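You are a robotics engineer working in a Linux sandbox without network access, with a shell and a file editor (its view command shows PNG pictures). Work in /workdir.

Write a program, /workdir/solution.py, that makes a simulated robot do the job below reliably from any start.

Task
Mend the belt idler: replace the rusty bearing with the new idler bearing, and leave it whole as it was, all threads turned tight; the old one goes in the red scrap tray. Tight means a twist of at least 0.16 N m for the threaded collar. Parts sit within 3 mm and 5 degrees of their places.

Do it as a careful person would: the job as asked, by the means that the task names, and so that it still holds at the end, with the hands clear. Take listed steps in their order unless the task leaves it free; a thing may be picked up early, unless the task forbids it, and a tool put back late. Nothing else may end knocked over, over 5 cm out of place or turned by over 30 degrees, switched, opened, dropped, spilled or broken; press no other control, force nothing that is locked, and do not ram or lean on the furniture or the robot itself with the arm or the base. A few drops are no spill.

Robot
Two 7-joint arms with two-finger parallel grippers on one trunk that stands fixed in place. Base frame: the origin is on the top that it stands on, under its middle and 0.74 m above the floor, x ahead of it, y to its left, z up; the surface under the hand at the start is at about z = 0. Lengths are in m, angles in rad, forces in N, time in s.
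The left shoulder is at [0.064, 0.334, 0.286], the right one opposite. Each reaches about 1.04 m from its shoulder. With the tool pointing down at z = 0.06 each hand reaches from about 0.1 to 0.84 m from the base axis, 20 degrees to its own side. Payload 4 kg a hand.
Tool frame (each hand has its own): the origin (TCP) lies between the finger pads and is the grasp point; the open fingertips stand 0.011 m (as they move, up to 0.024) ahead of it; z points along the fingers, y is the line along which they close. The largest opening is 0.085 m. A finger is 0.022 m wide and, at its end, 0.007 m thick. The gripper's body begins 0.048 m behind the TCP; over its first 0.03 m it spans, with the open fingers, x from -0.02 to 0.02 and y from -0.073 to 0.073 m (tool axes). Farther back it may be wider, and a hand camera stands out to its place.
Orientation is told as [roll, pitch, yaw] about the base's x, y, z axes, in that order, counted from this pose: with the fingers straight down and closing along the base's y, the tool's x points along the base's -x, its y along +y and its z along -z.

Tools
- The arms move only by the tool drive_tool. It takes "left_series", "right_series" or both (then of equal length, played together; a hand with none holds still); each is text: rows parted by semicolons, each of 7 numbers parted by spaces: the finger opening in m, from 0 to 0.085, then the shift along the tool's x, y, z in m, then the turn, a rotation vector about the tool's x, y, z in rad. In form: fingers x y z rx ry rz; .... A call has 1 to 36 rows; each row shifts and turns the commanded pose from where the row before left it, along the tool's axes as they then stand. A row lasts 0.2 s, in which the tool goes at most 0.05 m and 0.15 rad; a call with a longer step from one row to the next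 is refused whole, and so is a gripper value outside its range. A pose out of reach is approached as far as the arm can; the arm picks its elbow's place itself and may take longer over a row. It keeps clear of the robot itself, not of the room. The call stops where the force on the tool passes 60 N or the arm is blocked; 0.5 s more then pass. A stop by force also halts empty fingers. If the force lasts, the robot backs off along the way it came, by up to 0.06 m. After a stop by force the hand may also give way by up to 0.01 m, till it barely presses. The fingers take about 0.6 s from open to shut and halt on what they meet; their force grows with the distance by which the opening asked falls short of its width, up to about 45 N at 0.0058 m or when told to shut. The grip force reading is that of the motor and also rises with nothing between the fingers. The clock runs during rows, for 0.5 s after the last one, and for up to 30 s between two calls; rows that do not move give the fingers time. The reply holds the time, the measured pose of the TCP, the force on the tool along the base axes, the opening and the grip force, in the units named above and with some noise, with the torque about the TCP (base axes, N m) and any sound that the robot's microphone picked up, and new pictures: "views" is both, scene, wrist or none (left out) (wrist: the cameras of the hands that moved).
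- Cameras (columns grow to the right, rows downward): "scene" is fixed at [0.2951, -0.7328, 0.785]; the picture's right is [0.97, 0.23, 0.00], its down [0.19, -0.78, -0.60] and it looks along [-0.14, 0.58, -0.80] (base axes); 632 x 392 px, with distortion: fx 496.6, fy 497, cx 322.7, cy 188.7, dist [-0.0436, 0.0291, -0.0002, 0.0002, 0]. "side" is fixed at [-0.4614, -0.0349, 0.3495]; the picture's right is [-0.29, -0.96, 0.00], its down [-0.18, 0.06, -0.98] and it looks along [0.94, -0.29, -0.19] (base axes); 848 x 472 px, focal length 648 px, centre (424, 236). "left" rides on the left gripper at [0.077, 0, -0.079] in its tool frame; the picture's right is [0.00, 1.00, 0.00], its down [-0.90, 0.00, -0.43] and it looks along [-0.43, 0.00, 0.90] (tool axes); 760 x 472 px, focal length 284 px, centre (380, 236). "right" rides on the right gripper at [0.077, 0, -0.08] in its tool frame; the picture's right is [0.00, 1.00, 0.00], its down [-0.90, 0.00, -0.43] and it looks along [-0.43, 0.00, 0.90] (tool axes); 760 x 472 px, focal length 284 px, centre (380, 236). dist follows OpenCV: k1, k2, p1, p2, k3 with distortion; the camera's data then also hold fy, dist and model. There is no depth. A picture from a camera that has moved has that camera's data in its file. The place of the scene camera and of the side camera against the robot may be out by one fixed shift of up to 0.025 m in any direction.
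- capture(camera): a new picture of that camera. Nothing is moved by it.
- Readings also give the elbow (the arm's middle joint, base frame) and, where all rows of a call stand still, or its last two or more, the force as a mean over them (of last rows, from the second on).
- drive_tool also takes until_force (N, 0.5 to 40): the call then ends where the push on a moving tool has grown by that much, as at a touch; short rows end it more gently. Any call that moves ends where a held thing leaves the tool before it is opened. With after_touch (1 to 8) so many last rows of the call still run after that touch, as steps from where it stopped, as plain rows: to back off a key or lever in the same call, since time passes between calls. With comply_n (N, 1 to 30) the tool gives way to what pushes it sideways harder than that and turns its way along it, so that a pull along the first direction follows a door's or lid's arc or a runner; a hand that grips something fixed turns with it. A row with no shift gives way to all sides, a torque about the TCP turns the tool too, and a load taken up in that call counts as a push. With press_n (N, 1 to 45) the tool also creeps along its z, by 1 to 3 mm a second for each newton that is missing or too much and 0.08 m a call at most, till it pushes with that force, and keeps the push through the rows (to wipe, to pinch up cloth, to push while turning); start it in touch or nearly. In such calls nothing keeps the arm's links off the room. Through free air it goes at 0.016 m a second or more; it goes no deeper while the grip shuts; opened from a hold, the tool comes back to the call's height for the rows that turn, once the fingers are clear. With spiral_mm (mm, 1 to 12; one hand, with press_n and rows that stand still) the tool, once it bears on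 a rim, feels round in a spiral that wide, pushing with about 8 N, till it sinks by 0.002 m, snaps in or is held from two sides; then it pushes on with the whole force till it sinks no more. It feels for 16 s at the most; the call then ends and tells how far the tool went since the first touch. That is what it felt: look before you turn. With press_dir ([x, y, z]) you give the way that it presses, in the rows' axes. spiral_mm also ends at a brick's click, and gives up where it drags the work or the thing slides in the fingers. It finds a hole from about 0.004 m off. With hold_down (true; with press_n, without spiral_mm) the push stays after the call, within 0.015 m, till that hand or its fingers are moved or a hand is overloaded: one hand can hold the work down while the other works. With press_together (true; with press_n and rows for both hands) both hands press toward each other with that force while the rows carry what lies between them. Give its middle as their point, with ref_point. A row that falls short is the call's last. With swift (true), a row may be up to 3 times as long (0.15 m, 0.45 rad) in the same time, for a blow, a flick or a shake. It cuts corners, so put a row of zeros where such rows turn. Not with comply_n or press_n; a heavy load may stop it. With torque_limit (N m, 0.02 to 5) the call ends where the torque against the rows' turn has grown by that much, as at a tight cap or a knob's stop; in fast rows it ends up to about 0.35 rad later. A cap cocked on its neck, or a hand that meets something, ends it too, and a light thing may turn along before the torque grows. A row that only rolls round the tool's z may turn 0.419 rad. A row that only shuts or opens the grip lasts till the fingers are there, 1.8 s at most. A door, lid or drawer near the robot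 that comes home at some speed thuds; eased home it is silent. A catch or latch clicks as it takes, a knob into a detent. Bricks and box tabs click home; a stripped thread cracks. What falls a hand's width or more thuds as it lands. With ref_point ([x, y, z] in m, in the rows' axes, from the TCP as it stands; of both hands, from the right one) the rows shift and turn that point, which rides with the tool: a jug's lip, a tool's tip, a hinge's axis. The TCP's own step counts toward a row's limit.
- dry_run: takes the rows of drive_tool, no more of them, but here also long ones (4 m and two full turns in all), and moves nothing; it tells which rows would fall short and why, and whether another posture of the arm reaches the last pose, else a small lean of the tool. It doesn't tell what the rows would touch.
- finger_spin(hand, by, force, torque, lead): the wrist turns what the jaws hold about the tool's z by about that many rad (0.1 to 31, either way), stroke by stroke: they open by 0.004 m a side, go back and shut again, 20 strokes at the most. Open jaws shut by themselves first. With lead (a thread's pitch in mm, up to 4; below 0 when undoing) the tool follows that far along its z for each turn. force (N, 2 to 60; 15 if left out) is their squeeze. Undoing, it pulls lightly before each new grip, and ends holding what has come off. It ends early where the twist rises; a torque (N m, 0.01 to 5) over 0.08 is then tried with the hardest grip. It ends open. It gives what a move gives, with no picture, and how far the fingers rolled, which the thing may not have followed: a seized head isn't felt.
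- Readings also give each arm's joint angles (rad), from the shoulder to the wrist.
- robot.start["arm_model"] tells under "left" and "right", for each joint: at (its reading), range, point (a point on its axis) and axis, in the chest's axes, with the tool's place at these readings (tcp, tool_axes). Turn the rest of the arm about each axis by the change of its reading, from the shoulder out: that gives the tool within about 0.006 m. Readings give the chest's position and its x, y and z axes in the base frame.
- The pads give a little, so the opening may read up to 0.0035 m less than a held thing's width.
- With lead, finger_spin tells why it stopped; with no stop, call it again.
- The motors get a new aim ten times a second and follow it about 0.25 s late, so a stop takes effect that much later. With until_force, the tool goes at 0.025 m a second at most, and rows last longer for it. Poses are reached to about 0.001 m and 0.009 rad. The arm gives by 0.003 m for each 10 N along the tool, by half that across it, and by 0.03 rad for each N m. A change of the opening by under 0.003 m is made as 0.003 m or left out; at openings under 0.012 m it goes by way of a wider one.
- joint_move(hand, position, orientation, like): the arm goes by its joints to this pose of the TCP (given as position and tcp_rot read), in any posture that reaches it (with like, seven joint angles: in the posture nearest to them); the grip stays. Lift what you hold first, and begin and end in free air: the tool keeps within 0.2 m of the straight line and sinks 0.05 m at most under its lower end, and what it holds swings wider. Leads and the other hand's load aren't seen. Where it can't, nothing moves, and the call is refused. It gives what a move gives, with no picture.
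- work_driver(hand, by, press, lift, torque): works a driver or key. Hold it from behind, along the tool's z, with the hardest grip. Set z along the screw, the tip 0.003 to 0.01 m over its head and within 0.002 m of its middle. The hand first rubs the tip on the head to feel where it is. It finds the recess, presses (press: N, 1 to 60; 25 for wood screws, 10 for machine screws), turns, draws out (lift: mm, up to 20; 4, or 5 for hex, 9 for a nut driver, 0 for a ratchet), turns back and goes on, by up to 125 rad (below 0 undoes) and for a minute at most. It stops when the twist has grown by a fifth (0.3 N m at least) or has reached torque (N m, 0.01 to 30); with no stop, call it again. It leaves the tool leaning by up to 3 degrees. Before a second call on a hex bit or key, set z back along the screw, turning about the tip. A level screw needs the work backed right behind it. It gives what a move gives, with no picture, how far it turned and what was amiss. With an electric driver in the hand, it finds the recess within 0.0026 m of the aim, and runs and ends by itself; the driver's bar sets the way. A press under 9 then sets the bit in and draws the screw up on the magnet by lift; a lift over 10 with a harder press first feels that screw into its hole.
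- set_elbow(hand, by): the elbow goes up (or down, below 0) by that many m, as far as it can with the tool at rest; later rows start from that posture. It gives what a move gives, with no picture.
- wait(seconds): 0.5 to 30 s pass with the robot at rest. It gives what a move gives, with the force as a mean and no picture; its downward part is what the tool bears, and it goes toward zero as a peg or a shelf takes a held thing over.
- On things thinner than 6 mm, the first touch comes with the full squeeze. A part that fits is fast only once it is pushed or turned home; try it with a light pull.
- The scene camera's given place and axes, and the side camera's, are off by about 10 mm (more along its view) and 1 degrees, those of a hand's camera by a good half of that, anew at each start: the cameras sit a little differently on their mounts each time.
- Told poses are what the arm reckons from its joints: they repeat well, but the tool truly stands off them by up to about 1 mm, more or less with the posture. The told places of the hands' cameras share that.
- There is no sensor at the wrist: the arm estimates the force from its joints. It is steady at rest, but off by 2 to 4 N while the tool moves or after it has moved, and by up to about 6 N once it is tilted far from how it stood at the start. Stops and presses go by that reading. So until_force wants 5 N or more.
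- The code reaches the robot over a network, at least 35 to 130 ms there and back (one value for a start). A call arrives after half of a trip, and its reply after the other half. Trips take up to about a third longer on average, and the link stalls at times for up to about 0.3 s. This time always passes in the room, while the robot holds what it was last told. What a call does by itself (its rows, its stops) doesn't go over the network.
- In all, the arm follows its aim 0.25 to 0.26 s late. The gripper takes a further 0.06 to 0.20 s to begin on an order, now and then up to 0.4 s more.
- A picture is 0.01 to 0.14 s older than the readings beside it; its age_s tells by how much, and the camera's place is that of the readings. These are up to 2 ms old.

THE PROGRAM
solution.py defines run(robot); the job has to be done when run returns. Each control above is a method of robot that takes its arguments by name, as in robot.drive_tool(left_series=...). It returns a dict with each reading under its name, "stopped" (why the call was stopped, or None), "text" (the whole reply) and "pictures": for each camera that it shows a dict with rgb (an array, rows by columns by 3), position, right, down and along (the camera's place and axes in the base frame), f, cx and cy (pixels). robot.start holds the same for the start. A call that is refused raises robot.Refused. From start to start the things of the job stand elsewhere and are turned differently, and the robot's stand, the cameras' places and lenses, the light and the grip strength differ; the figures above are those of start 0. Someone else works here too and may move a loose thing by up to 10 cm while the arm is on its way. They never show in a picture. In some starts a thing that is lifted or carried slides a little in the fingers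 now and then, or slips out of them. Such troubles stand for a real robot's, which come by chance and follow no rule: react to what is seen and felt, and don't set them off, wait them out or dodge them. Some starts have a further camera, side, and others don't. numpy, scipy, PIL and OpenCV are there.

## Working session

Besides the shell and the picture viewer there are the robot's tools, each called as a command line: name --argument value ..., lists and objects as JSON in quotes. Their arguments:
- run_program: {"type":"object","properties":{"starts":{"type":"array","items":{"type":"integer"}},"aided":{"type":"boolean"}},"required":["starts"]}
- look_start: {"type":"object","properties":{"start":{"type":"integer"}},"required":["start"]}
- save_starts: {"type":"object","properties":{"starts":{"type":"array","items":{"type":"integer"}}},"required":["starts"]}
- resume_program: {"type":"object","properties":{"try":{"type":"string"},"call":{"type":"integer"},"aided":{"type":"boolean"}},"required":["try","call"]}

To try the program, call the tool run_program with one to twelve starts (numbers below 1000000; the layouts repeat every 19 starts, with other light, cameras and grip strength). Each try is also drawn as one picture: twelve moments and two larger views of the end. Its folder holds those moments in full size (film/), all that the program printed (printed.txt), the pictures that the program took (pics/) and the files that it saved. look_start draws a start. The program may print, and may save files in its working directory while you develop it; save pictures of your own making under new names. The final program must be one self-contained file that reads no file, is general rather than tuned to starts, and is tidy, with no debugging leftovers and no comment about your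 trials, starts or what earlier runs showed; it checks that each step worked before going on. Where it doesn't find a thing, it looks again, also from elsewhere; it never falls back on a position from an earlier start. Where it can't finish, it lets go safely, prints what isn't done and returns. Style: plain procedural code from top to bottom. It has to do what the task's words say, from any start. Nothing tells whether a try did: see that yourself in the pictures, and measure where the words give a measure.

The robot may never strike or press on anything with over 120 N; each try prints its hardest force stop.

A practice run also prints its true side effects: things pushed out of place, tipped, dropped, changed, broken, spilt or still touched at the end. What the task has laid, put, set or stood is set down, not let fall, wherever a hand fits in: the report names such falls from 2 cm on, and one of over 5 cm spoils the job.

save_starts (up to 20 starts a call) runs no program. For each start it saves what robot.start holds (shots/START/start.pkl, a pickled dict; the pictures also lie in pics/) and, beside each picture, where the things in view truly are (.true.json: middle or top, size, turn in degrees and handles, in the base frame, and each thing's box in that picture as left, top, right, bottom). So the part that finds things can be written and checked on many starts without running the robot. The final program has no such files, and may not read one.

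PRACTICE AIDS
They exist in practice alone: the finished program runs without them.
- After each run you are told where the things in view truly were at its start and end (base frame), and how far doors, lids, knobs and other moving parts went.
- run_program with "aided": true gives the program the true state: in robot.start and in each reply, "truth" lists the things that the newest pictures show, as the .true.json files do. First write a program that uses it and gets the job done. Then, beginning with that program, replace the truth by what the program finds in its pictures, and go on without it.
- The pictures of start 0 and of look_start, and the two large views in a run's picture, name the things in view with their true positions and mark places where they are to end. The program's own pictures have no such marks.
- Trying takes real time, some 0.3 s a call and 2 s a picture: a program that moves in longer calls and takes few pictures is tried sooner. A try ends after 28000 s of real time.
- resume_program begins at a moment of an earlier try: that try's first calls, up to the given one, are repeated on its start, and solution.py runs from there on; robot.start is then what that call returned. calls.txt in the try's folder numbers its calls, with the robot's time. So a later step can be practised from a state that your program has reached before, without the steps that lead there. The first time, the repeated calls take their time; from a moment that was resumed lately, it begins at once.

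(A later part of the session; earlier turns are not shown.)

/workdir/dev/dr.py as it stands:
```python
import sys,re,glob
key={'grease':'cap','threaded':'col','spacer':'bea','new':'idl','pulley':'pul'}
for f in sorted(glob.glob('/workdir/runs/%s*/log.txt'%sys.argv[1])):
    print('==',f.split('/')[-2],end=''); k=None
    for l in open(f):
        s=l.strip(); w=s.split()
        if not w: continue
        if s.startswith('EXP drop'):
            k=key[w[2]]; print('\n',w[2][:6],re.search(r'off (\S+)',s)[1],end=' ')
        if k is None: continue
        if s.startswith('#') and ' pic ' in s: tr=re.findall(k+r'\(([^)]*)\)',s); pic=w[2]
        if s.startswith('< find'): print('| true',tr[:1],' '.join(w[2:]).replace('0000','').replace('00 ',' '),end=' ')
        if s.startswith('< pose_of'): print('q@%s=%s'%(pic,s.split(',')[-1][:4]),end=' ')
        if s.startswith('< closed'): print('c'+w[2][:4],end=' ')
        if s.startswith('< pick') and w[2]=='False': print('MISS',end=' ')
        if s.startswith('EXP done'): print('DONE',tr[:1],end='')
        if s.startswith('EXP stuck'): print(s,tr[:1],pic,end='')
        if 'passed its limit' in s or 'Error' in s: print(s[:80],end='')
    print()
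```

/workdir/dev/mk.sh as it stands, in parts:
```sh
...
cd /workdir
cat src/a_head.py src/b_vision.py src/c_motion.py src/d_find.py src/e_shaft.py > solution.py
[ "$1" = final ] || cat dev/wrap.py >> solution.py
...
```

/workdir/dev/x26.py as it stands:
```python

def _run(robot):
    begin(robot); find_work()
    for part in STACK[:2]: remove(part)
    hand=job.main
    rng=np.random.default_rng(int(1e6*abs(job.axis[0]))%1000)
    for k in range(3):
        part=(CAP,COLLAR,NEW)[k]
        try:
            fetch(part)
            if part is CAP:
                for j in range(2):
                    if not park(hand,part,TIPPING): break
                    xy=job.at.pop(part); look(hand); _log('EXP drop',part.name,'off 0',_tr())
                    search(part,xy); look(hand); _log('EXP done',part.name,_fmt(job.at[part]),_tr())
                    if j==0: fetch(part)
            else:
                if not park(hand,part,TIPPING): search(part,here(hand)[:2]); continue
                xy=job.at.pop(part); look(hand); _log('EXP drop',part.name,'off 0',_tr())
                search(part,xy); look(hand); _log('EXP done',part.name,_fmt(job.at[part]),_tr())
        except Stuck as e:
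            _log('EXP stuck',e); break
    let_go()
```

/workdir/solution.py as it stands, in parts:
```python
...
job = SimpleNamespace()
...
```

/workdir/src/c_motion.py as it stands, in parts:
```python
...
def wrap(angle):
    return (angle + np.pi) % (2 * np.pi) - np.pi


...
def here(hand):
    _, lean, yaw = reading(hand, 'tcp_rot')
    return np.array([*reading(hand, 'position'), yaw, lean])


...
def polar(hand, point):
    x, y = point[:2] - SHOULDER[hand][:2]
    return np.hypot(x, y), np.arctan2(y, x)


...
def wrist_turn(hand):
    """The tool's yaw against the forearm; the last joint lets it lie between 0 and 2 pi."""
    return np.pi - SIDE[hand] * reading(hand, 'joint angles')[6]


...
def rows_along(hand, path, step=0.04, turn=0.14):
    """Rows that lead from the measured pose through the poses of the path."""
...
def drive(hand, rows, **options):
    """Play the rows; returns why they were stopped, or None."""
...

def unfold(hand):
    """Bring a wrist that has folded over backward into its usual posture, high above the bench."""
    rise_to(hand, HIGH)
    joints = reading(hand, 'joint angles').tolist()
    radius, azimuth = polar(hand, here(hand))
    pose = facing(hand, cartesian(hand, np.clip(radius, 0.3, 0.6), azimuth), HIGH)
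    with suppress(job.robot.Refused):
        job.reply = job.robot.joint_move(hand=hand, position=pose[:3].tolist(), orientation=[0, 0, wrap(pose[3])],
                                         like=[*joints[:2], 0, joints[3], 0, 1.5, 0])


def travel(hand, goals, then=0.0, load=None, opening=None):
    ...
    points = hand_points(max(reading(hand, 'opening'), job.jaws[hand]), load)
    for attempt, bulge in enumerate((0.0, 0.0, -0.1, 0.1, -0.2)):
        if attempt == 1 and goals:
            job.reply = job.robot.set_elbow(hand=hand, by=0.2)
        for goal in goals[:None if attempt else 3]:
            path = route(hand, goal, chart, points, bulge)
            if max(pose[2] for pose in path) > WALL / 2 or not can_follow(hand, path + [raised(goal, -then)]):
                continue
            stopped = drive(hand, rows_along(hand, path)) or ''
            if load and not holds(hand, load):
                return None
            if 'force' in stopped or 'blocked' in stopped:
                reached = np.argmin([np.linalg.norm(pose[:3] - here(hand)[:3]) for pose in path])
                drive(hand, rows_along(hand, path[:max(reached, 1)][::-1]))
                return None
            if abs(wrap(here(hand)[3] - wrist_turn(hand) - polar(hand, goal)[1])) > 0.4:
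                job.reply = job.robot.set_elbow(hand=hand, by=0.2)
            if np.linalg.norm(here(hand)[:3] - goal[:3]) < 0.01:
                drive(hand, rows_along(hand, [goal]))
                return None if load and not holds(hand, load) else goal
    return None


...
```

run_program --starts '[125,116,42,41,100,55]' --aided true

```text
start 125: the program ran to its end; ended at 581 s after 368 calls; force stops 0; side effects: none; picture: runs/045_start125/film.png
truly, at the start (base frame, m): idler bearing middle [0.306, -0.261, 0.008], turned 138.0 degrees; idler pulley middle [0.226, -0.255, 0.064], turned -45.0 degrees; idler bearing middle [0.226, -0.255, 0.08], turned -45.0 degrees; threaded collar middle [0.226, -0.255, 0.095], turned -45.0 degrees; grease cap middle [0.226, -0.255, 0.111], turned -45.0 degrees; rusty bearing middle [0.226, -0.255, 0.048], turned -45.0 degrees; red scrap tray top [0.365, -0.424, 0.004], turned 24.0 degrees; leaflet middle [0.397, -0.033, 0.133], turned -55.0 degrees; scrap tray middle [0.365, -0.424, 0.014], turned 24.0 degrees
truly, at the end (base frame, m): idler bearing middle [0.169, -0.077, 0.008], turned 174.0 degrees; idler pulley middle [0.226, -0.255, 0.064], turned -45.0 degrees; idler bearing middle [0.226, -0.255, 0.08], turned -45.0 degrees; threaded collar middle [0.298, -0.136, 0.007], turned -47.0 degrees; grease cap middle [0.233, -0.089, 0.008], turned 62.0 degrees; rusty bearing middle [0.226, -0.255, 0.048], turned -45.0 degrees; red scrap tray top [0.365, -0.424, 0.004], turned 24.0 degrees; leaflet middle [0.397, -0.033, 0.133], turned -55.0 degrees; scrap tray middle [0.365, -0.424, 0.014], turned 24.0 degrees

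start 116: the program ran to its end; ended at 589 s after 394 calls; force stops 0; side effects: none; picture: runs/045_start116/film.png
truly, at the start (base frame, m): idler bearing middle [0.185, 0.092, 0.008], turned -72.0 degrees; idler pulley middle [0.18, 0.16, 0.064], turned -90.0 degrees; idler bearing middle [0.18, 0.16, 0.08], turned -90.0 degrees; threaded collar middle [0.18, 0.16, 0.095], turned -90.0 degrees; grease cap middle [0.18, 0.16, 0.111], turned -90.0 degrees; rusty bearing middle [0.18, 0.16, 0.048], turned -90.0 degrees; red scrap tray top [0.163, -0.078, 0.004], turned 110.0 degrees; leaflet middle [0.462, 0.213, 0.133], turned -81.0 degrees; scrap tray middle [0.163, -0.078, 0.014], turned 110.0 degrees
truly, at the end (base frame, m): idler bearing middle [0.233, 0.093, 0.008], turned -16.0 degrees; idler pulley middle [0.18, 0.16, 0.064], turned -90.0 degrees; idler bearing middle [0.18, 0.16, 0.08], turned -90.0 degrees; threaded collar middle [0.259, 0.128, 0.007], turned -122.0 degrees; grease cap middle [0.252, 0.028, 0.008], turned 106.0 degrees; rusty bearing middle [0.18, 0.16, 0.048], turned -90.0 degrees; red scrap tray top [0.163, -0.078, 0.004], turned 110.0 degrees; scrap tray middle [0.163, -0.078, 0.014], turned 110.0 degrees; leaflet middle [0.462, 0.213, 0.133], turned -81.0 degrees

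start 42: the program ran to its end; ended at 744 s after 520 calls; force stops 0; side effects: none; picture: runs/045_start42/film.png
truly, at the start (base frame, m): idler bearing middle [0.39, -0.238, 0.008], turned -131.0 degrees; idler pulley middle [0.226, -0.255, 0.064], turned -45.0 degrees; idler bearing middle [0.226, -0.255, 0.08], turned -45.0 degrees; threaded collar middle [0.226, -0.255, 0.095], turned -45.0 degrees; grease cap middle [0.226, -0.255, 0.111], turned -45.0 degrees; red scrap tray top [0.389, -0.488, 0.004], turned -45.0 degrees; scrap tray middle [0.389, -0.488, 0.014], turned -45.0 degrees; leaflet middle [0.511, -0.129, 0.133], turned -39.0 degrees
truly, at the end (base frame, m): idler bearing middle [0.262, -0.088, 0.008], turned -48.0 degrees; idler pulley middle [0.226, -0.255, 0.064], turned -45.0 degrees; idler bearing middle [0.226, -0.255, 0.08], turned -45.0 degrees; threaded collar middle [0.307, -0.134, 0.007], turned -70.0 degrees; grease cap middle [0.214, 0.056, 0.008], turned -51.0 degrees; red scrap tray top [0.389, -0.488, 0.004], turned -45.0 degrees; leaflet middle [0.511, -0.129, 0.133], turned -39.0 degrees; scrap tray middle [0.389, -0.488, 0.014], turned -45.0 degrees

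start 41: the program ran to its end; ended at 537 s after 356 calls; force stops 0; side effects: none; picture: runs/045_start41/film.png
truly, at the start (base frame, m): idler bearing middle [0.108, 0.06, 0.008], turned 18.0 degrees; idler pulley middle [0.18, 0.16, 0.064], turned -90.0 degrees; idler bearing middle [0.18, 0.16, 0.08], turned -90.0 degrees; threaded collar middle [0.18, 0.16, 0.095], turned -90.0 degrees; grease cap middle [0.18, 0.16, 0.111], turned -90.0 degrees; rusty bearing middle [0.18, 0.16, 0.048], turned -90.0 degrees; red scrap tray top [0.13, -0.12, 0.004], turned -90.0 degrees; leaflet middle [0.509, 0.075, 0.133], turned -92.0 degrees; scrap tray middle [0.13, -0.12, 0.014], turned -90.0 degrees
truly, at the end (base frame, m): idler bearing middle [0.26, 0.017, 0.008], turned 18.0 degrees; idler pulley middle [0.18, 0.16, 0.064], turned -90.0 degrees; idler bearing middle [0.18, 0.16, 0.08], turned -90.0 degrees; threaded collar middle [0.228, 0.117, 0.007], turned -117.0 degrees; grease cap middle [0.211, 0.054, 0.008], turned -31.0 degrees; rusty bearing middle [0.18, 0.16, 0.048], turned -90.0 degrees; red scrap tray top [0.13, -0.12, 0.004], turned -90.0 degrees; scrap tray middle [0.13, -0.12, 0.014], turned -90.0 degrees; leaflet middle [0.509, 0.075, 0.133], turned -92.0 degrees

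start 100: the program ran to its end; ended at 551 s after 389 calls; force stops 0; side effects: none; picture: runs/045_start100/film.png
truly, at the start (base frame, m): idler bearing middle [0.188, -0.327, 0.008], turned 77.0 degrees; idler pulley middle [0.226, -0.255, 0.064], turned -45.0 degrees; idler bearing middle [0.226, -0.255, 0.08], turned -45.0 degrees; threaded collar middle [0.226, -0.255, 0.095], turned -45.0 degrees; grease cap middle [0.226, -0.255, 0.111], turned -45.0 degrees; red scrap tray top [0.389, -0.488, 0.004], turned -45.0 degrees; leaflet middle [0.349, -0.082, 0.133], turned -32.0 degrees; scrap tray middle [0.389, -0.488, 0.014], turned -45.0 degrees
truly, at the end (base frame, m): idler bearing middle [0.081, -0.224, 0.008], turned 22.0 degrees; idler pulley middle [0.226, -0.255, 0.064], turned -44.0 degrees; idler bearing middle [0.226, -0.255, 0.082], turned -44.0 degrees; threaded collar middle [0.161, -0.113, 0.007], turned -27.0 degrees; grease cap middle [0.096, -0.122, 0.008], turned 129.0 degrees; red scrap tray top [0.389, -0.488, 0.004], turned -45.0 degrees; leaflet middle [0.349, -0.082, 0.133], turned -32.0 degrees

start 55: the program ran to its end; ended at 643 s after 406 calls; force stops 0; side effects: none; picture: runs/045_start55/film.png
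truly, at the start (base frame, m): idler bearing middle [0.146, 0.006, 0.008], turned -116.0 degrees; idler pulley middle [0.18, 0.06, 0.064], turned -90.0 degrees; idler bearing middle [0.18, 0.06, 0.08], turned -90.0 degrees; threaded collar middle [0.18, 0.06, 0.095], turned -90.0 degrees; grease cap middle [0.18, 0.06, 0.111], turned -90.0 degrees; red scrap tray top [0.317, -0.11, 0.004], turned 97.0 degrees; leaflet middle [0.501, 0.062, 0.133], turned -87.0 degrees; scrap tray middle [0.317, -0.11, 0.014], turned 97.0 degrees
truly, at the end (base frame, m): idler bearing middle [0.129, -0.032, 0.008], turned -36.0 degrees; idler pulley middle [0.18, 0.06, 0.064], turned -90.0 degrees; idler bearing middle [0.18, 0.06, 0.08], turned -90.0 degrees; threaded collar middle [0.254, 0.086, 0.007], turned -123.0 degrees; grease cap middle [0.276, 0.014, 0.008], turned 103.0 degrees; red scrap tray top [0.317, -0.11, 0.004], turned 97.0 degrees; scrap tray middle [0.317, -0.11, 0.014], turned 97.0 degrees; leaflet middle [0.501, 0.062, 0.133], turned -87.0 degrees
```

```bash
cd /workdir && grep -c "EXP done" runs/045*/log.txt | tr '\n' ' '; echo; grep -c "EXP stuck" runs/045*/log.txt| tr '\n' ' '; echo; grep -c "> unfold" runs/045*/log.txt| tr '\n' ' '; echo; grep -nH "blocked\|passed its limit\|left the tool\|TRAVEL" runs/045*/log.txt | sed 's/  */ /g' | cut -c1-190 | head -40; python3 dev/dr.py 045 | grep -c MISS; sed -n '/EXP drop/,$p' runs/045_start100/log.txt | grep -o "idl(226 -25[0-9] 8[0-9]|[0-9]*)" | uniq -c
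```

```text
runs/045_start100/log.txt:4 runs/045_start116/log.txt:4 runs/045_start125/log.txt:4 runs/045_start41/log.txt:4 runs/045_start42/log.txt:4 runs/045_start55/log.txt:3 
runs/045_start100/log.txt:0 runs/045_start116/log.txt:0 runs/045_start125/log.txt:0 runs/045_start41/log.txt:0 runs/045_start42/log.txt:0 runs/045_start55/log.txt:0 
runs/045_start100/log.txt:0 runs/045_start116/log.txt:0 runs/045_start125/log.txt:0 runs/045_start41/log.txt:3 runs/045_start42/log.txt:2 runs/045_start55/log.txt:4 
runs/045_start100/log.txt:738: TRAVEL none left [0.0600 -0.2120 0.3100 1.5635 0.0000] 1
runs/045_start42/log.txt:324: #182 l t265 201.8 56.3 73.0 y2.09 l-0.33 w3.9 q-1.0,0.7,1.1 F 1 -0 -1 T-0.04 o16.8/44 the arm was blocked (upper arm on something outsid 
runs/045_start42/log.txt:326: TRAVEL none left [0.2105 0.0619 0.0688 2.9993 1.0000] 1
runs/045_start42/log.txt:353: TRAVEL none left [0.2224 0.0888 0.0688 3.0810 1.0000] 1
runs/045_start42/log.txt:375: #192 l t274 216.7 66.8 74.8 y2.55 l-0.31 w3.9 q-0.7,0.4,0.9 F 1 1 -2 T-0.08 o16.8/45 the arm was blocked (upper arm on something outsid 
runs/045_start42/log.txt:377: TRAVEL none left [0.2432 0.1074 0.0688 3.4839 1.0000] 2
runs/045_start42/log.txt:405: #207 l t297 233.0 -77.5 134.7 y0.15 l-0.01 w2.2 q-1.3,1.0,1.3 F 2 0 1 T-0.07 o85.2/0 the arm was blocked (upper arm on something outsid 
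runs/045_start42/log.txt:407: TRAVEL none left [0.2398 -0.0723 0.0720 -0.3725 0.0000] 1
runs/045_start42/log.txt:616: #290 l t409 217.4 58.7 144.8 y2.49 l0.10 w4.3 q-1.1,0.7,0.8 F -1 3 -1 T-0.09 o85.2/0 the arm was blocked (upper arm on something outsid 
runs/045_start42/log.txt:618: TRAVEL none left [0.2240 0.0600 0.2000 2.0993 0.0000] 1
runs/045_start42/log.txt:735: #343 l t481 219.2 58.9 113.9 y0.35 l-0.02 w2.2 q-1.1,0.8,0.8 F 0 2 -1 T0.05 o85.2/0 the arm was blocked (upper arm on something outsid 
runs/045_start42/log.txt:737: TRAVEL none left [0.2171 0.0616 0.0720 -0.2687 0.0000] 1
runs/045_start42/log.txt:958: TRAVEL none left [0.2110 0.0623 0.2000 2.0667 0.0000] 1
runs/045_start55/log.txt:489: #383 l t608 150.8 3.6 119.2 y-2.79 l-0.00 w4.5 q0.4,-0.2,0.7 F 1 -0 2 T0.07 o0.0/33 the held thing left the tool; the commanded pose i 
runs/045_start55/log.txt:490: TRAVEL none left [0.2160 -0.0160 0.0662 1.9805 0.0000] 12
runs/045_start55/log.txt:538: #400 r t635 169.8 -76.5 68.0 y-0.72 l1.01 w4.3 q-1.4,0.9,0.8 F 0 -1 1 T-0.11 o0.0/33 the held thing left the tool; the commanded pose i 
runs/045_start55/log.txt:539: TRAVEL none right [0.1703 -0.0770 0.0688 5.5660 1.0000] 1
0
    111 idl(226 -255 82|1)
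```

```bash
cd /workdir && python3 - <<'E'
p='src/c_motion.py'
s=open(p).read()
old='''def unfold(hand):'''
new='''def follow(hand, path):
    """Drive along the path in stages and right the elbow, which swings aside as the tool turns; why it stopped."""
    for stage in np.array_split(path, int(abs(path[-2][3] - path[0][3]) / 0.9) + 1):
        stopped = drive(hand, rows_along(hand, stage))
        if stopped:
            return stopped
        if abs(wrap(here(hand)[3] - wrist_turn(hand) - polar(hand, here(hand))[1])) > 0.25:
            job.reply = job.robot.set_elbow(hand=hand, by=0.2)
    return ''


def unfold(hand):'''
s=s.replace(old,new)
old="stopped = drive(hand, rows_along(hand, path)) or ''"
assert old in s
s=s.replace(old,"stopped = follow(hand, path)")
old='''            if abs(wrap(here(hand)[3] - wrist_turn(hand) - polar(hand, goal)[1])) > 0.4:
                job.reply = job.robot.set_elbow(hand=hand, by=0.2)
'''
assert old in s
s=s.replace(old,'')
open(p,'w').write(s)
E
dev/mk.sh; cat dev/x26.py >> solution.py; awk 'length>120' src/*.py; sed -n '/^def follow/,/^def feel/p' src/c_motion.py
```

```text
1247 solution.py
def follow(hand, path):
    """Drive along the path in stages and right the elbow, which swings aside as the tool turns; why it stopped."""
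    for stage in np.array_split(path, int(abs(path[-2][3] - path[0][3]) / 0.9) + 1):
        stopped = drive(hand, rows_along(hand, stage))
        if stopped:
            return stopped
        if abs(wrap(here(hand)[3] - wrist_turn(hand) - polar(hand, here(hand))[1])) > 0.25:
            job.reply = job.robot.set_elbow(hand=hand, by=0.2)
    return ''


def unfold(hand):
    """Bring a wrist that has folded over backward into its usual posture, high above the bench."""
    rise_to(hand, HIGH)
    joints = reading(hand, 'joint angles').tolist()
    radius, azimuth = polar(hand, here(hand))
    pose = facing(hand, cartesian(hand, np.clip(radius, 0.3, 0.6), azimuth), HIGH)
    with suppress(job.robot.Refused):
        job.reply = job.robot.joint_move(hand=hand, position=pose[:3].tolist(), orientation=[0, 0, wrap(pose[3])],
                                         like=[*joints[:2], 0, joints[3], 0, 1.5, 0])


def travel(hand, goals, then=0.0, load=None, opening=None):
    """Go to the first of the poses from which the tool can also go on by `then`; returns it, or None."""
    if reading(hand, 'joint angles')[5] < 0:
        unfold(hand)
    if opening is not None:
        job.jaws[hand] = opening
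    chart = widened(heights(), 0.012)
    chart[spread(GRID - here(other(hand))[:2]) < 0.08] = WALL
    points = hand_points(max(reading(hand, 'opening'), job.jaws[hand]), load)
    for attempt, bulge in enumerate((0.0, 0.0, -0.1, 0.1, -0.2)):
        if attempt == 1 and goals:
            job.reply = job.robot.set_elbow(hand=hand, by=0.2)
        for goal in goals[:None if attempt else 3]:
            path = route(hand, goal, chart, points, bulge)
            if max(pose[2] for pose in path) > WALL / 2 or not can_follow(hand, path + [raised(goal, -then)]):
                continue
            stopped = follow(hand, path)
            if load and not holds(hand, load):
                return None
            if 'force' in stopped or 'blocked' in stopped:
                reached = np.argmin([np.linalg.norm(pose[:3] - here(hand)[:3]) for pose in path])
                drive(hand, rows_along(hand, path[:max(reached, 1)][::-1]))
                return None
            if np.linalg.norm(here(hand)[:3] - goal[:3]) < 0.01:
                drive(hand, rows_along(hand, [goal]))
                return None if load and not holds(hand, load) else goal
    return None


def feel(hand, goal):
```

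run_program --starts '[42,125,55,62]' --aided true

```text
start 42: the program ran to its end; ended at 832 s after 637 calls; force stops 0; side effects: pressed on wall with the arm or base; picture: runs/046_start42/film.png
truly, at the start (base frame, m): idler bearing middle [0.39, -0.238, 0.008], turned -131.0 degrees; idler pulley middle [0.226, -0.255, 0.064], turned -45.0 degrees; idler bearing middle [0.226, -0.255, 0.08], turned -45.0 degrees; threaded collar middle [0.226, -0.255, 0.095], turned -45.0 degrees; grease cap middle [0.226, -0.255, 0.111], turned -45.0 degrees; red scrap tray top [0.389, -0.488, 0.004], turned -45.0 degrees; scrap tray middle [0.389, -0.488, 0.014], turned -45.0 degrees; leaflet middle [0.511, -0.129, 0.133], turned -39.0 degrees
truly, at the end (base frame, m): idler bearing middle [0.294, 0.103, 0.008], turned -10.0 degrees; idler pulley middle [0.226, -0.255, 0.064], turned -45.0 degrees; idler bearing middle [0.226, -0.255, 0.08], turned -45.0 degrees; threaded collar middle [0.23, -0.099, 0.007], turned -40.0 degrees; grease cap middle [0.274, -0.146, 0.008], turned -14.0 degrees; red scrap tray top [0.389, -0.488, 0.004], turned -45.0 degrees; leaflet middle [0.511, -0.129, 0.133], turned -39.0 degrees; scrap tray middle [0.389, -0.488, 0.014], turned -45.0 degrees

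start 125: the program ran to its end; ended at 676 s after 515 calls; force stops 0; side effects: none; picture: runs/046_start125/film.png
truly, at the start (base frame, m): idler bearing middle [0.306, -0.261, 0.008], turned 138.0 degrees; idler pulley middle [0.226, -0.255, 0.064], turned -45.0 degrees; idler bearing middle [0.226, -0.255, 0.08], turned -45.0 degrees; threaded collar middle [0.226, -0.255, 0.095], turned -45.0 degrees; grease cap middle [0.226, -0.255, 0.111], turned -45.0 degrees; rusty bearing middle [0.226, -0.255, 0.048], turned -45.0 degrees; red scrap tray top [0.365, -0.424, 0.004], turned 24.0 degrees; leaflet middle [0.397, -0.033, 0.133], turned -55.0 degrees; scrap tray middle [0.365, -0.424, 0.014], turned 24.0 degrees
truly, at the end (base frame, m): idler bearing middle [0.12, -0.112, 0.008], turned -163.0 degrees; idler pulley middle [0.226, -0.255, 0.064], turned -45.0 degrees; idler bearing middle [0.226, -0.255, 0.08], turned -45.0 degrees; threaded collar middle [0.174, -0.085, 0.007], turned -25.0 degrees; grease cap middle [0.234, -0.08, 0.008], turned 145.0 degrees; rusty bearing middle [0.226, -0.255, 0.048], turned -45.0 degrees; red scrap tray top [0.365, -0.424, 0.004], turned 24.0 degrees; leaflet middle [0.397, -0.033, 0.133], turned -55.0 degrees; scrap tray middle [0.365, -0.424, 0.014], turned 24.0 degrees

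start 55: the program ran to its end; ended at 675 s after 494 calls; force stops 0; side effects: none; picture: runs/046_start55/film.png
truly, at the start (base frame, m): idler bearing middle [0.146, 0.006, 0.008], turned -116.0 degrees; idler pulley middle [0.18, 0.06, 0.064], turned -90.0 degrees; idler bearing middle [0.18, 0.06, 0.08], turned -90.0 degrees; threaded collar middle [0.18, 0.06, 0.095], turned -90.0 degrees; grease cap middle [0.18, 0.06, 0.111], turned -90.0 degrees; red scrap tray top [0.317, -0.11, 0.004], turned 97.0 degrees; leaflet middle [0.501, 0.062, 0.133], turned -87.0 degrees; scrap tray middle [0.317, -0.11, 0.014], turned 97.0 degrees
truly, at the end (base frame, m): idler bearing middle [0.138, -0.043, 0.008], turned -69.0 degrees; idler pulley middle [0.18, 0.06, 0.064], turned -90.0 degrees; idler bearing middle [0.18, 0.06, 0.08], turned -90.0 degrees; threaded collar middle [0.254, 0.09, 0.007], turned -122.0 degrees; grease cap middle [0.27, 0.02, 0.008], turned -146.0 degrees; red scrap tray top [0.317, -0.11, 0.004], turned 97.0 degrees; scrap tray middle [0.317, -0.11, 0.014], turned 97.0 degrees; leaflet middle [0.501, 0.062, 0.133], turned -87.0 degrees

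start 62: the program ran to its end; ended at 699 s after 547 calls; force stops 0; side effects: none; picture: runs/046_start62/film.png
truly, at the start (base frame, m): idler bearing middle [0.188, -0.327, 0.008], turned 77.0 degrees; idler pulley middle [0.226, -0.255, 0.064], turned -45.0 degrees; idler bearing middle [0.226, -0.255, 0.08], turned -45.0 degrees; threaded collar middle [0.226, -0.255, 0.095], turned -45.0 degrees; grease cap middle [0.226, -0.255, 0.111], turned -45.0 degrees; red scrap tray top [0.389, -0.488, 0.004], turned -45.0 degrees; leaflet middle [0.349, -0.082, 0.133], turned -32.0 degrees; scrap tray middle [0.389, -0.488, 0.014], turned -45.0 degrees
truly, at the end (base frame, m): idler bearing middle [0.072, -0.217, 0.008], turned 48.0 degrees; idler pulley middle [0.226, -0.255, 0.064], turned -45.0 degrees; idler bearing middle [0.226, -0.255, 0.08], turned -45.0 degrees; threaded collar middle [0.135, -0.12, 0.007], turned -93.0 degrees; grease cap middle [0.038, -0.13, 0.008], turned 135.0 degrees; red scrap tray top [0.389, -0.488, 0.004], turned -45.0 degrees; leaflet middle [0.349, -0.082, 0.133], turned -32.0 degrees
```

```bash
cd /workdir && grep -nH "blocked\|passed its limit\|left the tool" runs/046*/log.txt | sed 's/  */ /g' | cut -c1-190 | head -40; grep -c "> unfold" runs/046*/log.txt| tr '\n' ' '; grep -c "EXP done" runs/046*/log.txt| tr '\n' ' '; n=$(grep -n blocked runs/046_start42/log.txt | head -1 | cut -d: -f1); sed -n "$((n-14)),$((n+6))p" runs/046_start42/log.txt | sed 's/  */ /g' | cut -c1-170
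```

```text
runs/046_start42/log.txt:240: #165 l t236 216.0 58.8 143.3 y2.50 l0.13 w4.5 q-1.2,0.8,0.8 F 1 -0 1 T-0.13 o85.2/0 the arm was blocked (upper arm on something outsid 
runs/046_start42/log.txt:326: #212 l t295 209.9 45.9 74.8 y2.09 l-0.33 w3.9 q-1.0,0.7,1.2 F -0 2 -1 T0.02 o16.8/45 the arm was blocked (upper arm on something outsid 
runs/046_start42/log.txt:327: #213 l t296 204.8 45.0 88.0 y2.07 l-0.34 w3.9 q-1.0,0.7,1.2 F 3 2 -1 T0.00 o16.8/45 the arm was blocked; the commanded pose is now the 
runs/046_start42/log.txt:373: #235 l t330 231.4 13.9 177.0 y2.21 l0.01 w0.8 q-1.1,-2.5,-1.0 F -0 0 0 T-0.06 o84.8/0 the arm was blocked (upper arm on something outsid 
runs/046_start42/log.txt:374: #236 l t332 230.5 10.7 183.8 y2.20 l0.03 w0.8 q-1.1,-2.5,-1.0 F 0 -1 -0 T-0.02 o84.8/0 the arm was blocked (upper arm on something outsid 
runs/046_start42/log.txt:377: #237 l t334 226.5 9.6 338.3 y2.19 l0.05 w0.6 q-1.5,-2.7,-1.4 F -1 0 1 T0.01 o84.8/0 the arm was blocked (upper arm on something outsid 
runs/046_start62/log.txt:151: #138 l t202 276.4 -311.4 65.4 y1.89 l-0.00 w3.0 q0.3,-0.3,1.3 F 0 0 2 T0.15 o0.0/26 the held thing left the tool; the commanded pose i 
runs/046_start62/log.txt:926: #526 l t683 41.3 -207.9 267.6 y3.06 l0.24 w5.1 q-0.8,0.7,1.5 F -0 -1 2 T0.20 o85.2/0 the arm was blocked (arm near the other arm); the 
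runs/046_start125/log.txt:0 runs/046_start42/log.txt:1 runs/046_start55/log.txt:4 runs/046_start62/log.txt:0 runs/046_start125/log.txt:4 runs/046_start42/log.txt:4 runs/046_start55/log.txt:4 runs/046_start62/log.txt:4  #156 l t221 212.1 62.5 66.1 y3.00 l1.01 w5.1 q1.0,0.0,0.1 F -1 0 1 T-0.11 o16.8/45 
 #157 l t224 211.9 62.4 66.6 y3.00 l1.01 w6.1 q0.9,1.1,0.1 F -1 0 0 T-0.07 o16.8/46 {'hand': 'left', 'by': 0.2} 
 #158 l t225 209.9 62.3 69.2 y3.00 l0.99 w6.1 q0.9,1.1,0.1 F -1 0 0 T-0.10 o16.8/45 
 < hover [0.2105 0.0619 0.0288 2.9993 1.0000] 
 #159 pic 14 idl(390 -238 8|0) pul(226 -255 64|0) idl(226 -255 80|0) col(312 -204 7|0) cap(225 60 60|57) tra(389 -488 14|0)
 #160 l t228 211.7 62.3 22.4 y3.00 l1.01 w5.9 q0.9,0.7,0.0 F -1 -1 6 T0.07 o16.8/45 {'until_force': 8} 
 #161 l t230 211.6 62.2 22.3 y3.00 l1.01 w5.9 q0.9,0.7,0.0 F -1 -0 -0 T0.04 o32.8/0 
 #162 l t231 212.0 62.3 66.6 y3.00 l1.00 w5.8 q1.0,0.7,0.1 F -2 -0 1 T-0.05 o32.8/0 
 < put True idl(390 -238 8|0) pul(226 -255 64|0) idl(226 -255 80|0) col(312 -204 7|0) cap(208 56 8|180) tra(389 -488 14|0)
< park True 
#163 pic 15 idl(390 -238 8|0) pul(226 -255 64|0) idl(226 -255 80|0) col(312 -204 7|0) cap(208 56 8|180) tra(389 -488 14|0)
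EXP drop grease cap off 0 idl(390 -238 8|0) pul(226 -255 64|0) idl(226 -255 80|0) col(312 -204 7|0) cap(208 56 8|180) tra(389 -488 14|0)
> search cap [0.2240 0.0600]
 > find cap [0.2240 0.0600]
 #165 l t236 216.0 58.8 143.3 y2.50 l0.13 w4.5 q-1.2,0.8,0.8 F 1 -0 1 T-0.13 o85.2/0 the arm was blocked (upper arm on something outsid 
 #166 l t240 211.8 63.0 133.9 y3.01 l1.00 w6.2 q0.5,1.3,0.7 F -3 0 -1 T-0.13 o85.2/0 
 TRAVEL none left [0.2240 0.0600 0.2000 2.0993 0.0000] 1
 #168 l t243 217.5 61.1 167.0 y-2.70 l0.13 w4.8 q0.3,0.1,0.8 F -1 0 -0 T-0.18 o85.2/0 
 #169 l t245 224.3 60.0 199.6 y-2.13 l0.01 w5.1 q0.4,-0.1,0.9 F 0 1 -0 T-0.15 o85.2/0 
 #170 l t246 224.1 60.0 199.6 y-2.12 l0.00 w5.1 q0.4,-0.1,0.9 F -1 2 -0 T-0.19 o85.2/0 
 #171 pic 16 idl(390 -238 8|0) pul(226 -255 64|0) idl(226 -255 80|0) col(312 -204 7|0) cap(208 56 8|180) tra(389 -488 14|0)
```

View /workdir/runs/046_start42/film.png

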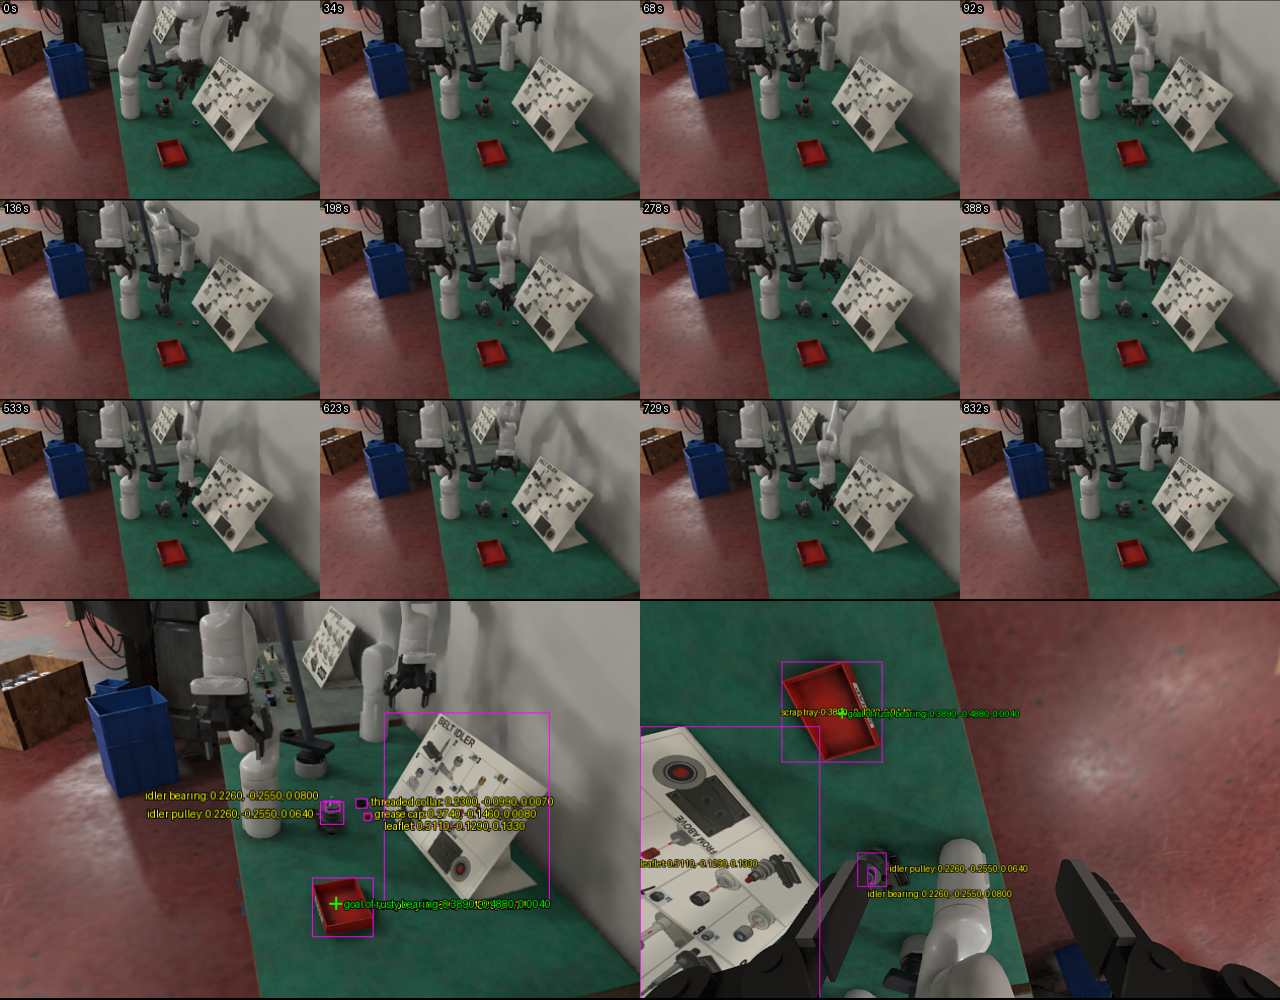

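```bash
cd /workdir && sed -n '300,328p' runs/046_start42/log.txt | grep -v "dry:\|hover\|put " | sed 's/  */ /g' | cut -c1-150; cat dev/mp.py | head -40; ls -d runs/02[1-8]*/views.pkl runs/03[0-7]*/views.pkl | sed 's/runs.//; s/.views.pkl//' | tr '\n' ' '
```

```text
 #212 l t295 209.9 45.9 74.8 y2.09 l-0.33 w3.9 q-1.0,0.7,1.2 F -0 2 -1 T0.02 o16.8/45 the arm was blocked (upper arm on something outsid 
 #213 l t296 204.8 45.0 88.0 y2.07 l-0.34 w3.9 q-1.0,0.7,1.2 F 3 2 -1 T0.00 o16.8/45 the arm was blocked; the commanded pose is now the 
 TRAVEL none left [0.2708 -0.1408 0.0688 2.9021 1.0000] 1
# rebuild the map of a run up to view k
import sys,pickle,cv2,numpy as np
src=''.join(open('/workdir/src/%s.py'%n).read() for n in 'a_head b_vision c_motion d_find e_shaft'.split())
exec(src)
ALL={t.name:t for t in (CAP,COLLAR,UPPER,PULLEY,SPACER,RUSTY,NEW,TRAY)}
def load(run,k):
    V=pickle.load(open('/workdir/runs/%s/views.pkl'%run,'rb'))
    job.mount=V[k]['mount']; job.axis=V[k]['axis']; job.at={ALL[n]:v for n,v in V[k]['at'].items()}
    job.free=np.zeros((len(LEVELS),*GRID.shape[:2]),bool); job.bench=job.free[:1].copy()
    job.views=[]
    for p in V[:k+1]:
        p=dict(p,rgb=cv2.imdecode(p['rgb'],1)); v=make_view(p['hand'],p); carve(v); job.views.append(v)
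    job.main=min(SIDE, key=lambda hand: abs(polar(hand, job.axis)[0] - 0.47))
    return V
def draw(extra=()):
    top=heights(); bench=job.bench[0]
    im=cv2.applyColorMap((np.clip(top/0.28,0,1)**.5*255).astype(np.uint8),cv2.COLORMAP_JET).copy()
    im[top==0]=(90,90,90); im[(top==0)&bench]=(255,255,255)
    im=cv2.resize(im,None,fx=3,fy=3,interpolation=cv2.INTER_NEAREST)
    px=lambda xy: tuple(int(v) for v in (np.round((xy[:2]-GRID[0,0])/CELL*3)+1)[::-1])
    for h in SIDE:
        for r in (0.27,0.69): cv2.circle(im,px(SHOULDER[h]),int(r/CELL*3),(255,0,255) if h=='left' else (0,160,0),1)
    for xy,c in extra: cv2.circle(im,px(xy),4,c,-1)
    return im[::-1,::-1][60:690,200:1100].copy()
if __name__=='__main__':
    load(sys.argv[1],int(sys.argv[2]))
    P=[p for p in free_places(RUSTY,True) if bench_stances(job.main,RUSTY,p,0.0)]
    print(np.round(P,3).tolist())
    cv2.imwrite('/workdir/view/map.png',draw([(p,(0,0,0)) for p in P]))
021_start0 021_start1 021_start10 021_start11 021_start15 021_start16 021_start18 021_start2 021_start3 021_start5 021_start6 021_start7 022_start16 022_start42 022_start46 022_start47 022_start49 022_start5 022_start50 022_start51 022_start52 022_start55 023_start40 023_start41 023_start42 023_start46 023_start50 023_start55 024_start40 024_start41 024_start46 024_start50 024_start52 024_start55 025_start40 025_start41 025_start46 025_start50 025_start52 025_start55 025_start57 025_start58 026_start11 026_start14 026_start15 026_start18 026_start3 026_start4 026_start5 026_start51 027_start51 027_start61 027_start62 027_start63 027_start64 027_start65 027_start66 027_start69 027_start73 027_start76 027_start77 027_start78 028_start61 028_start62 028_start63 028_start64 028_start76 028_start77 028_start78 028_start79 037_start100 037_start109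 037_start111 037_start116 
```

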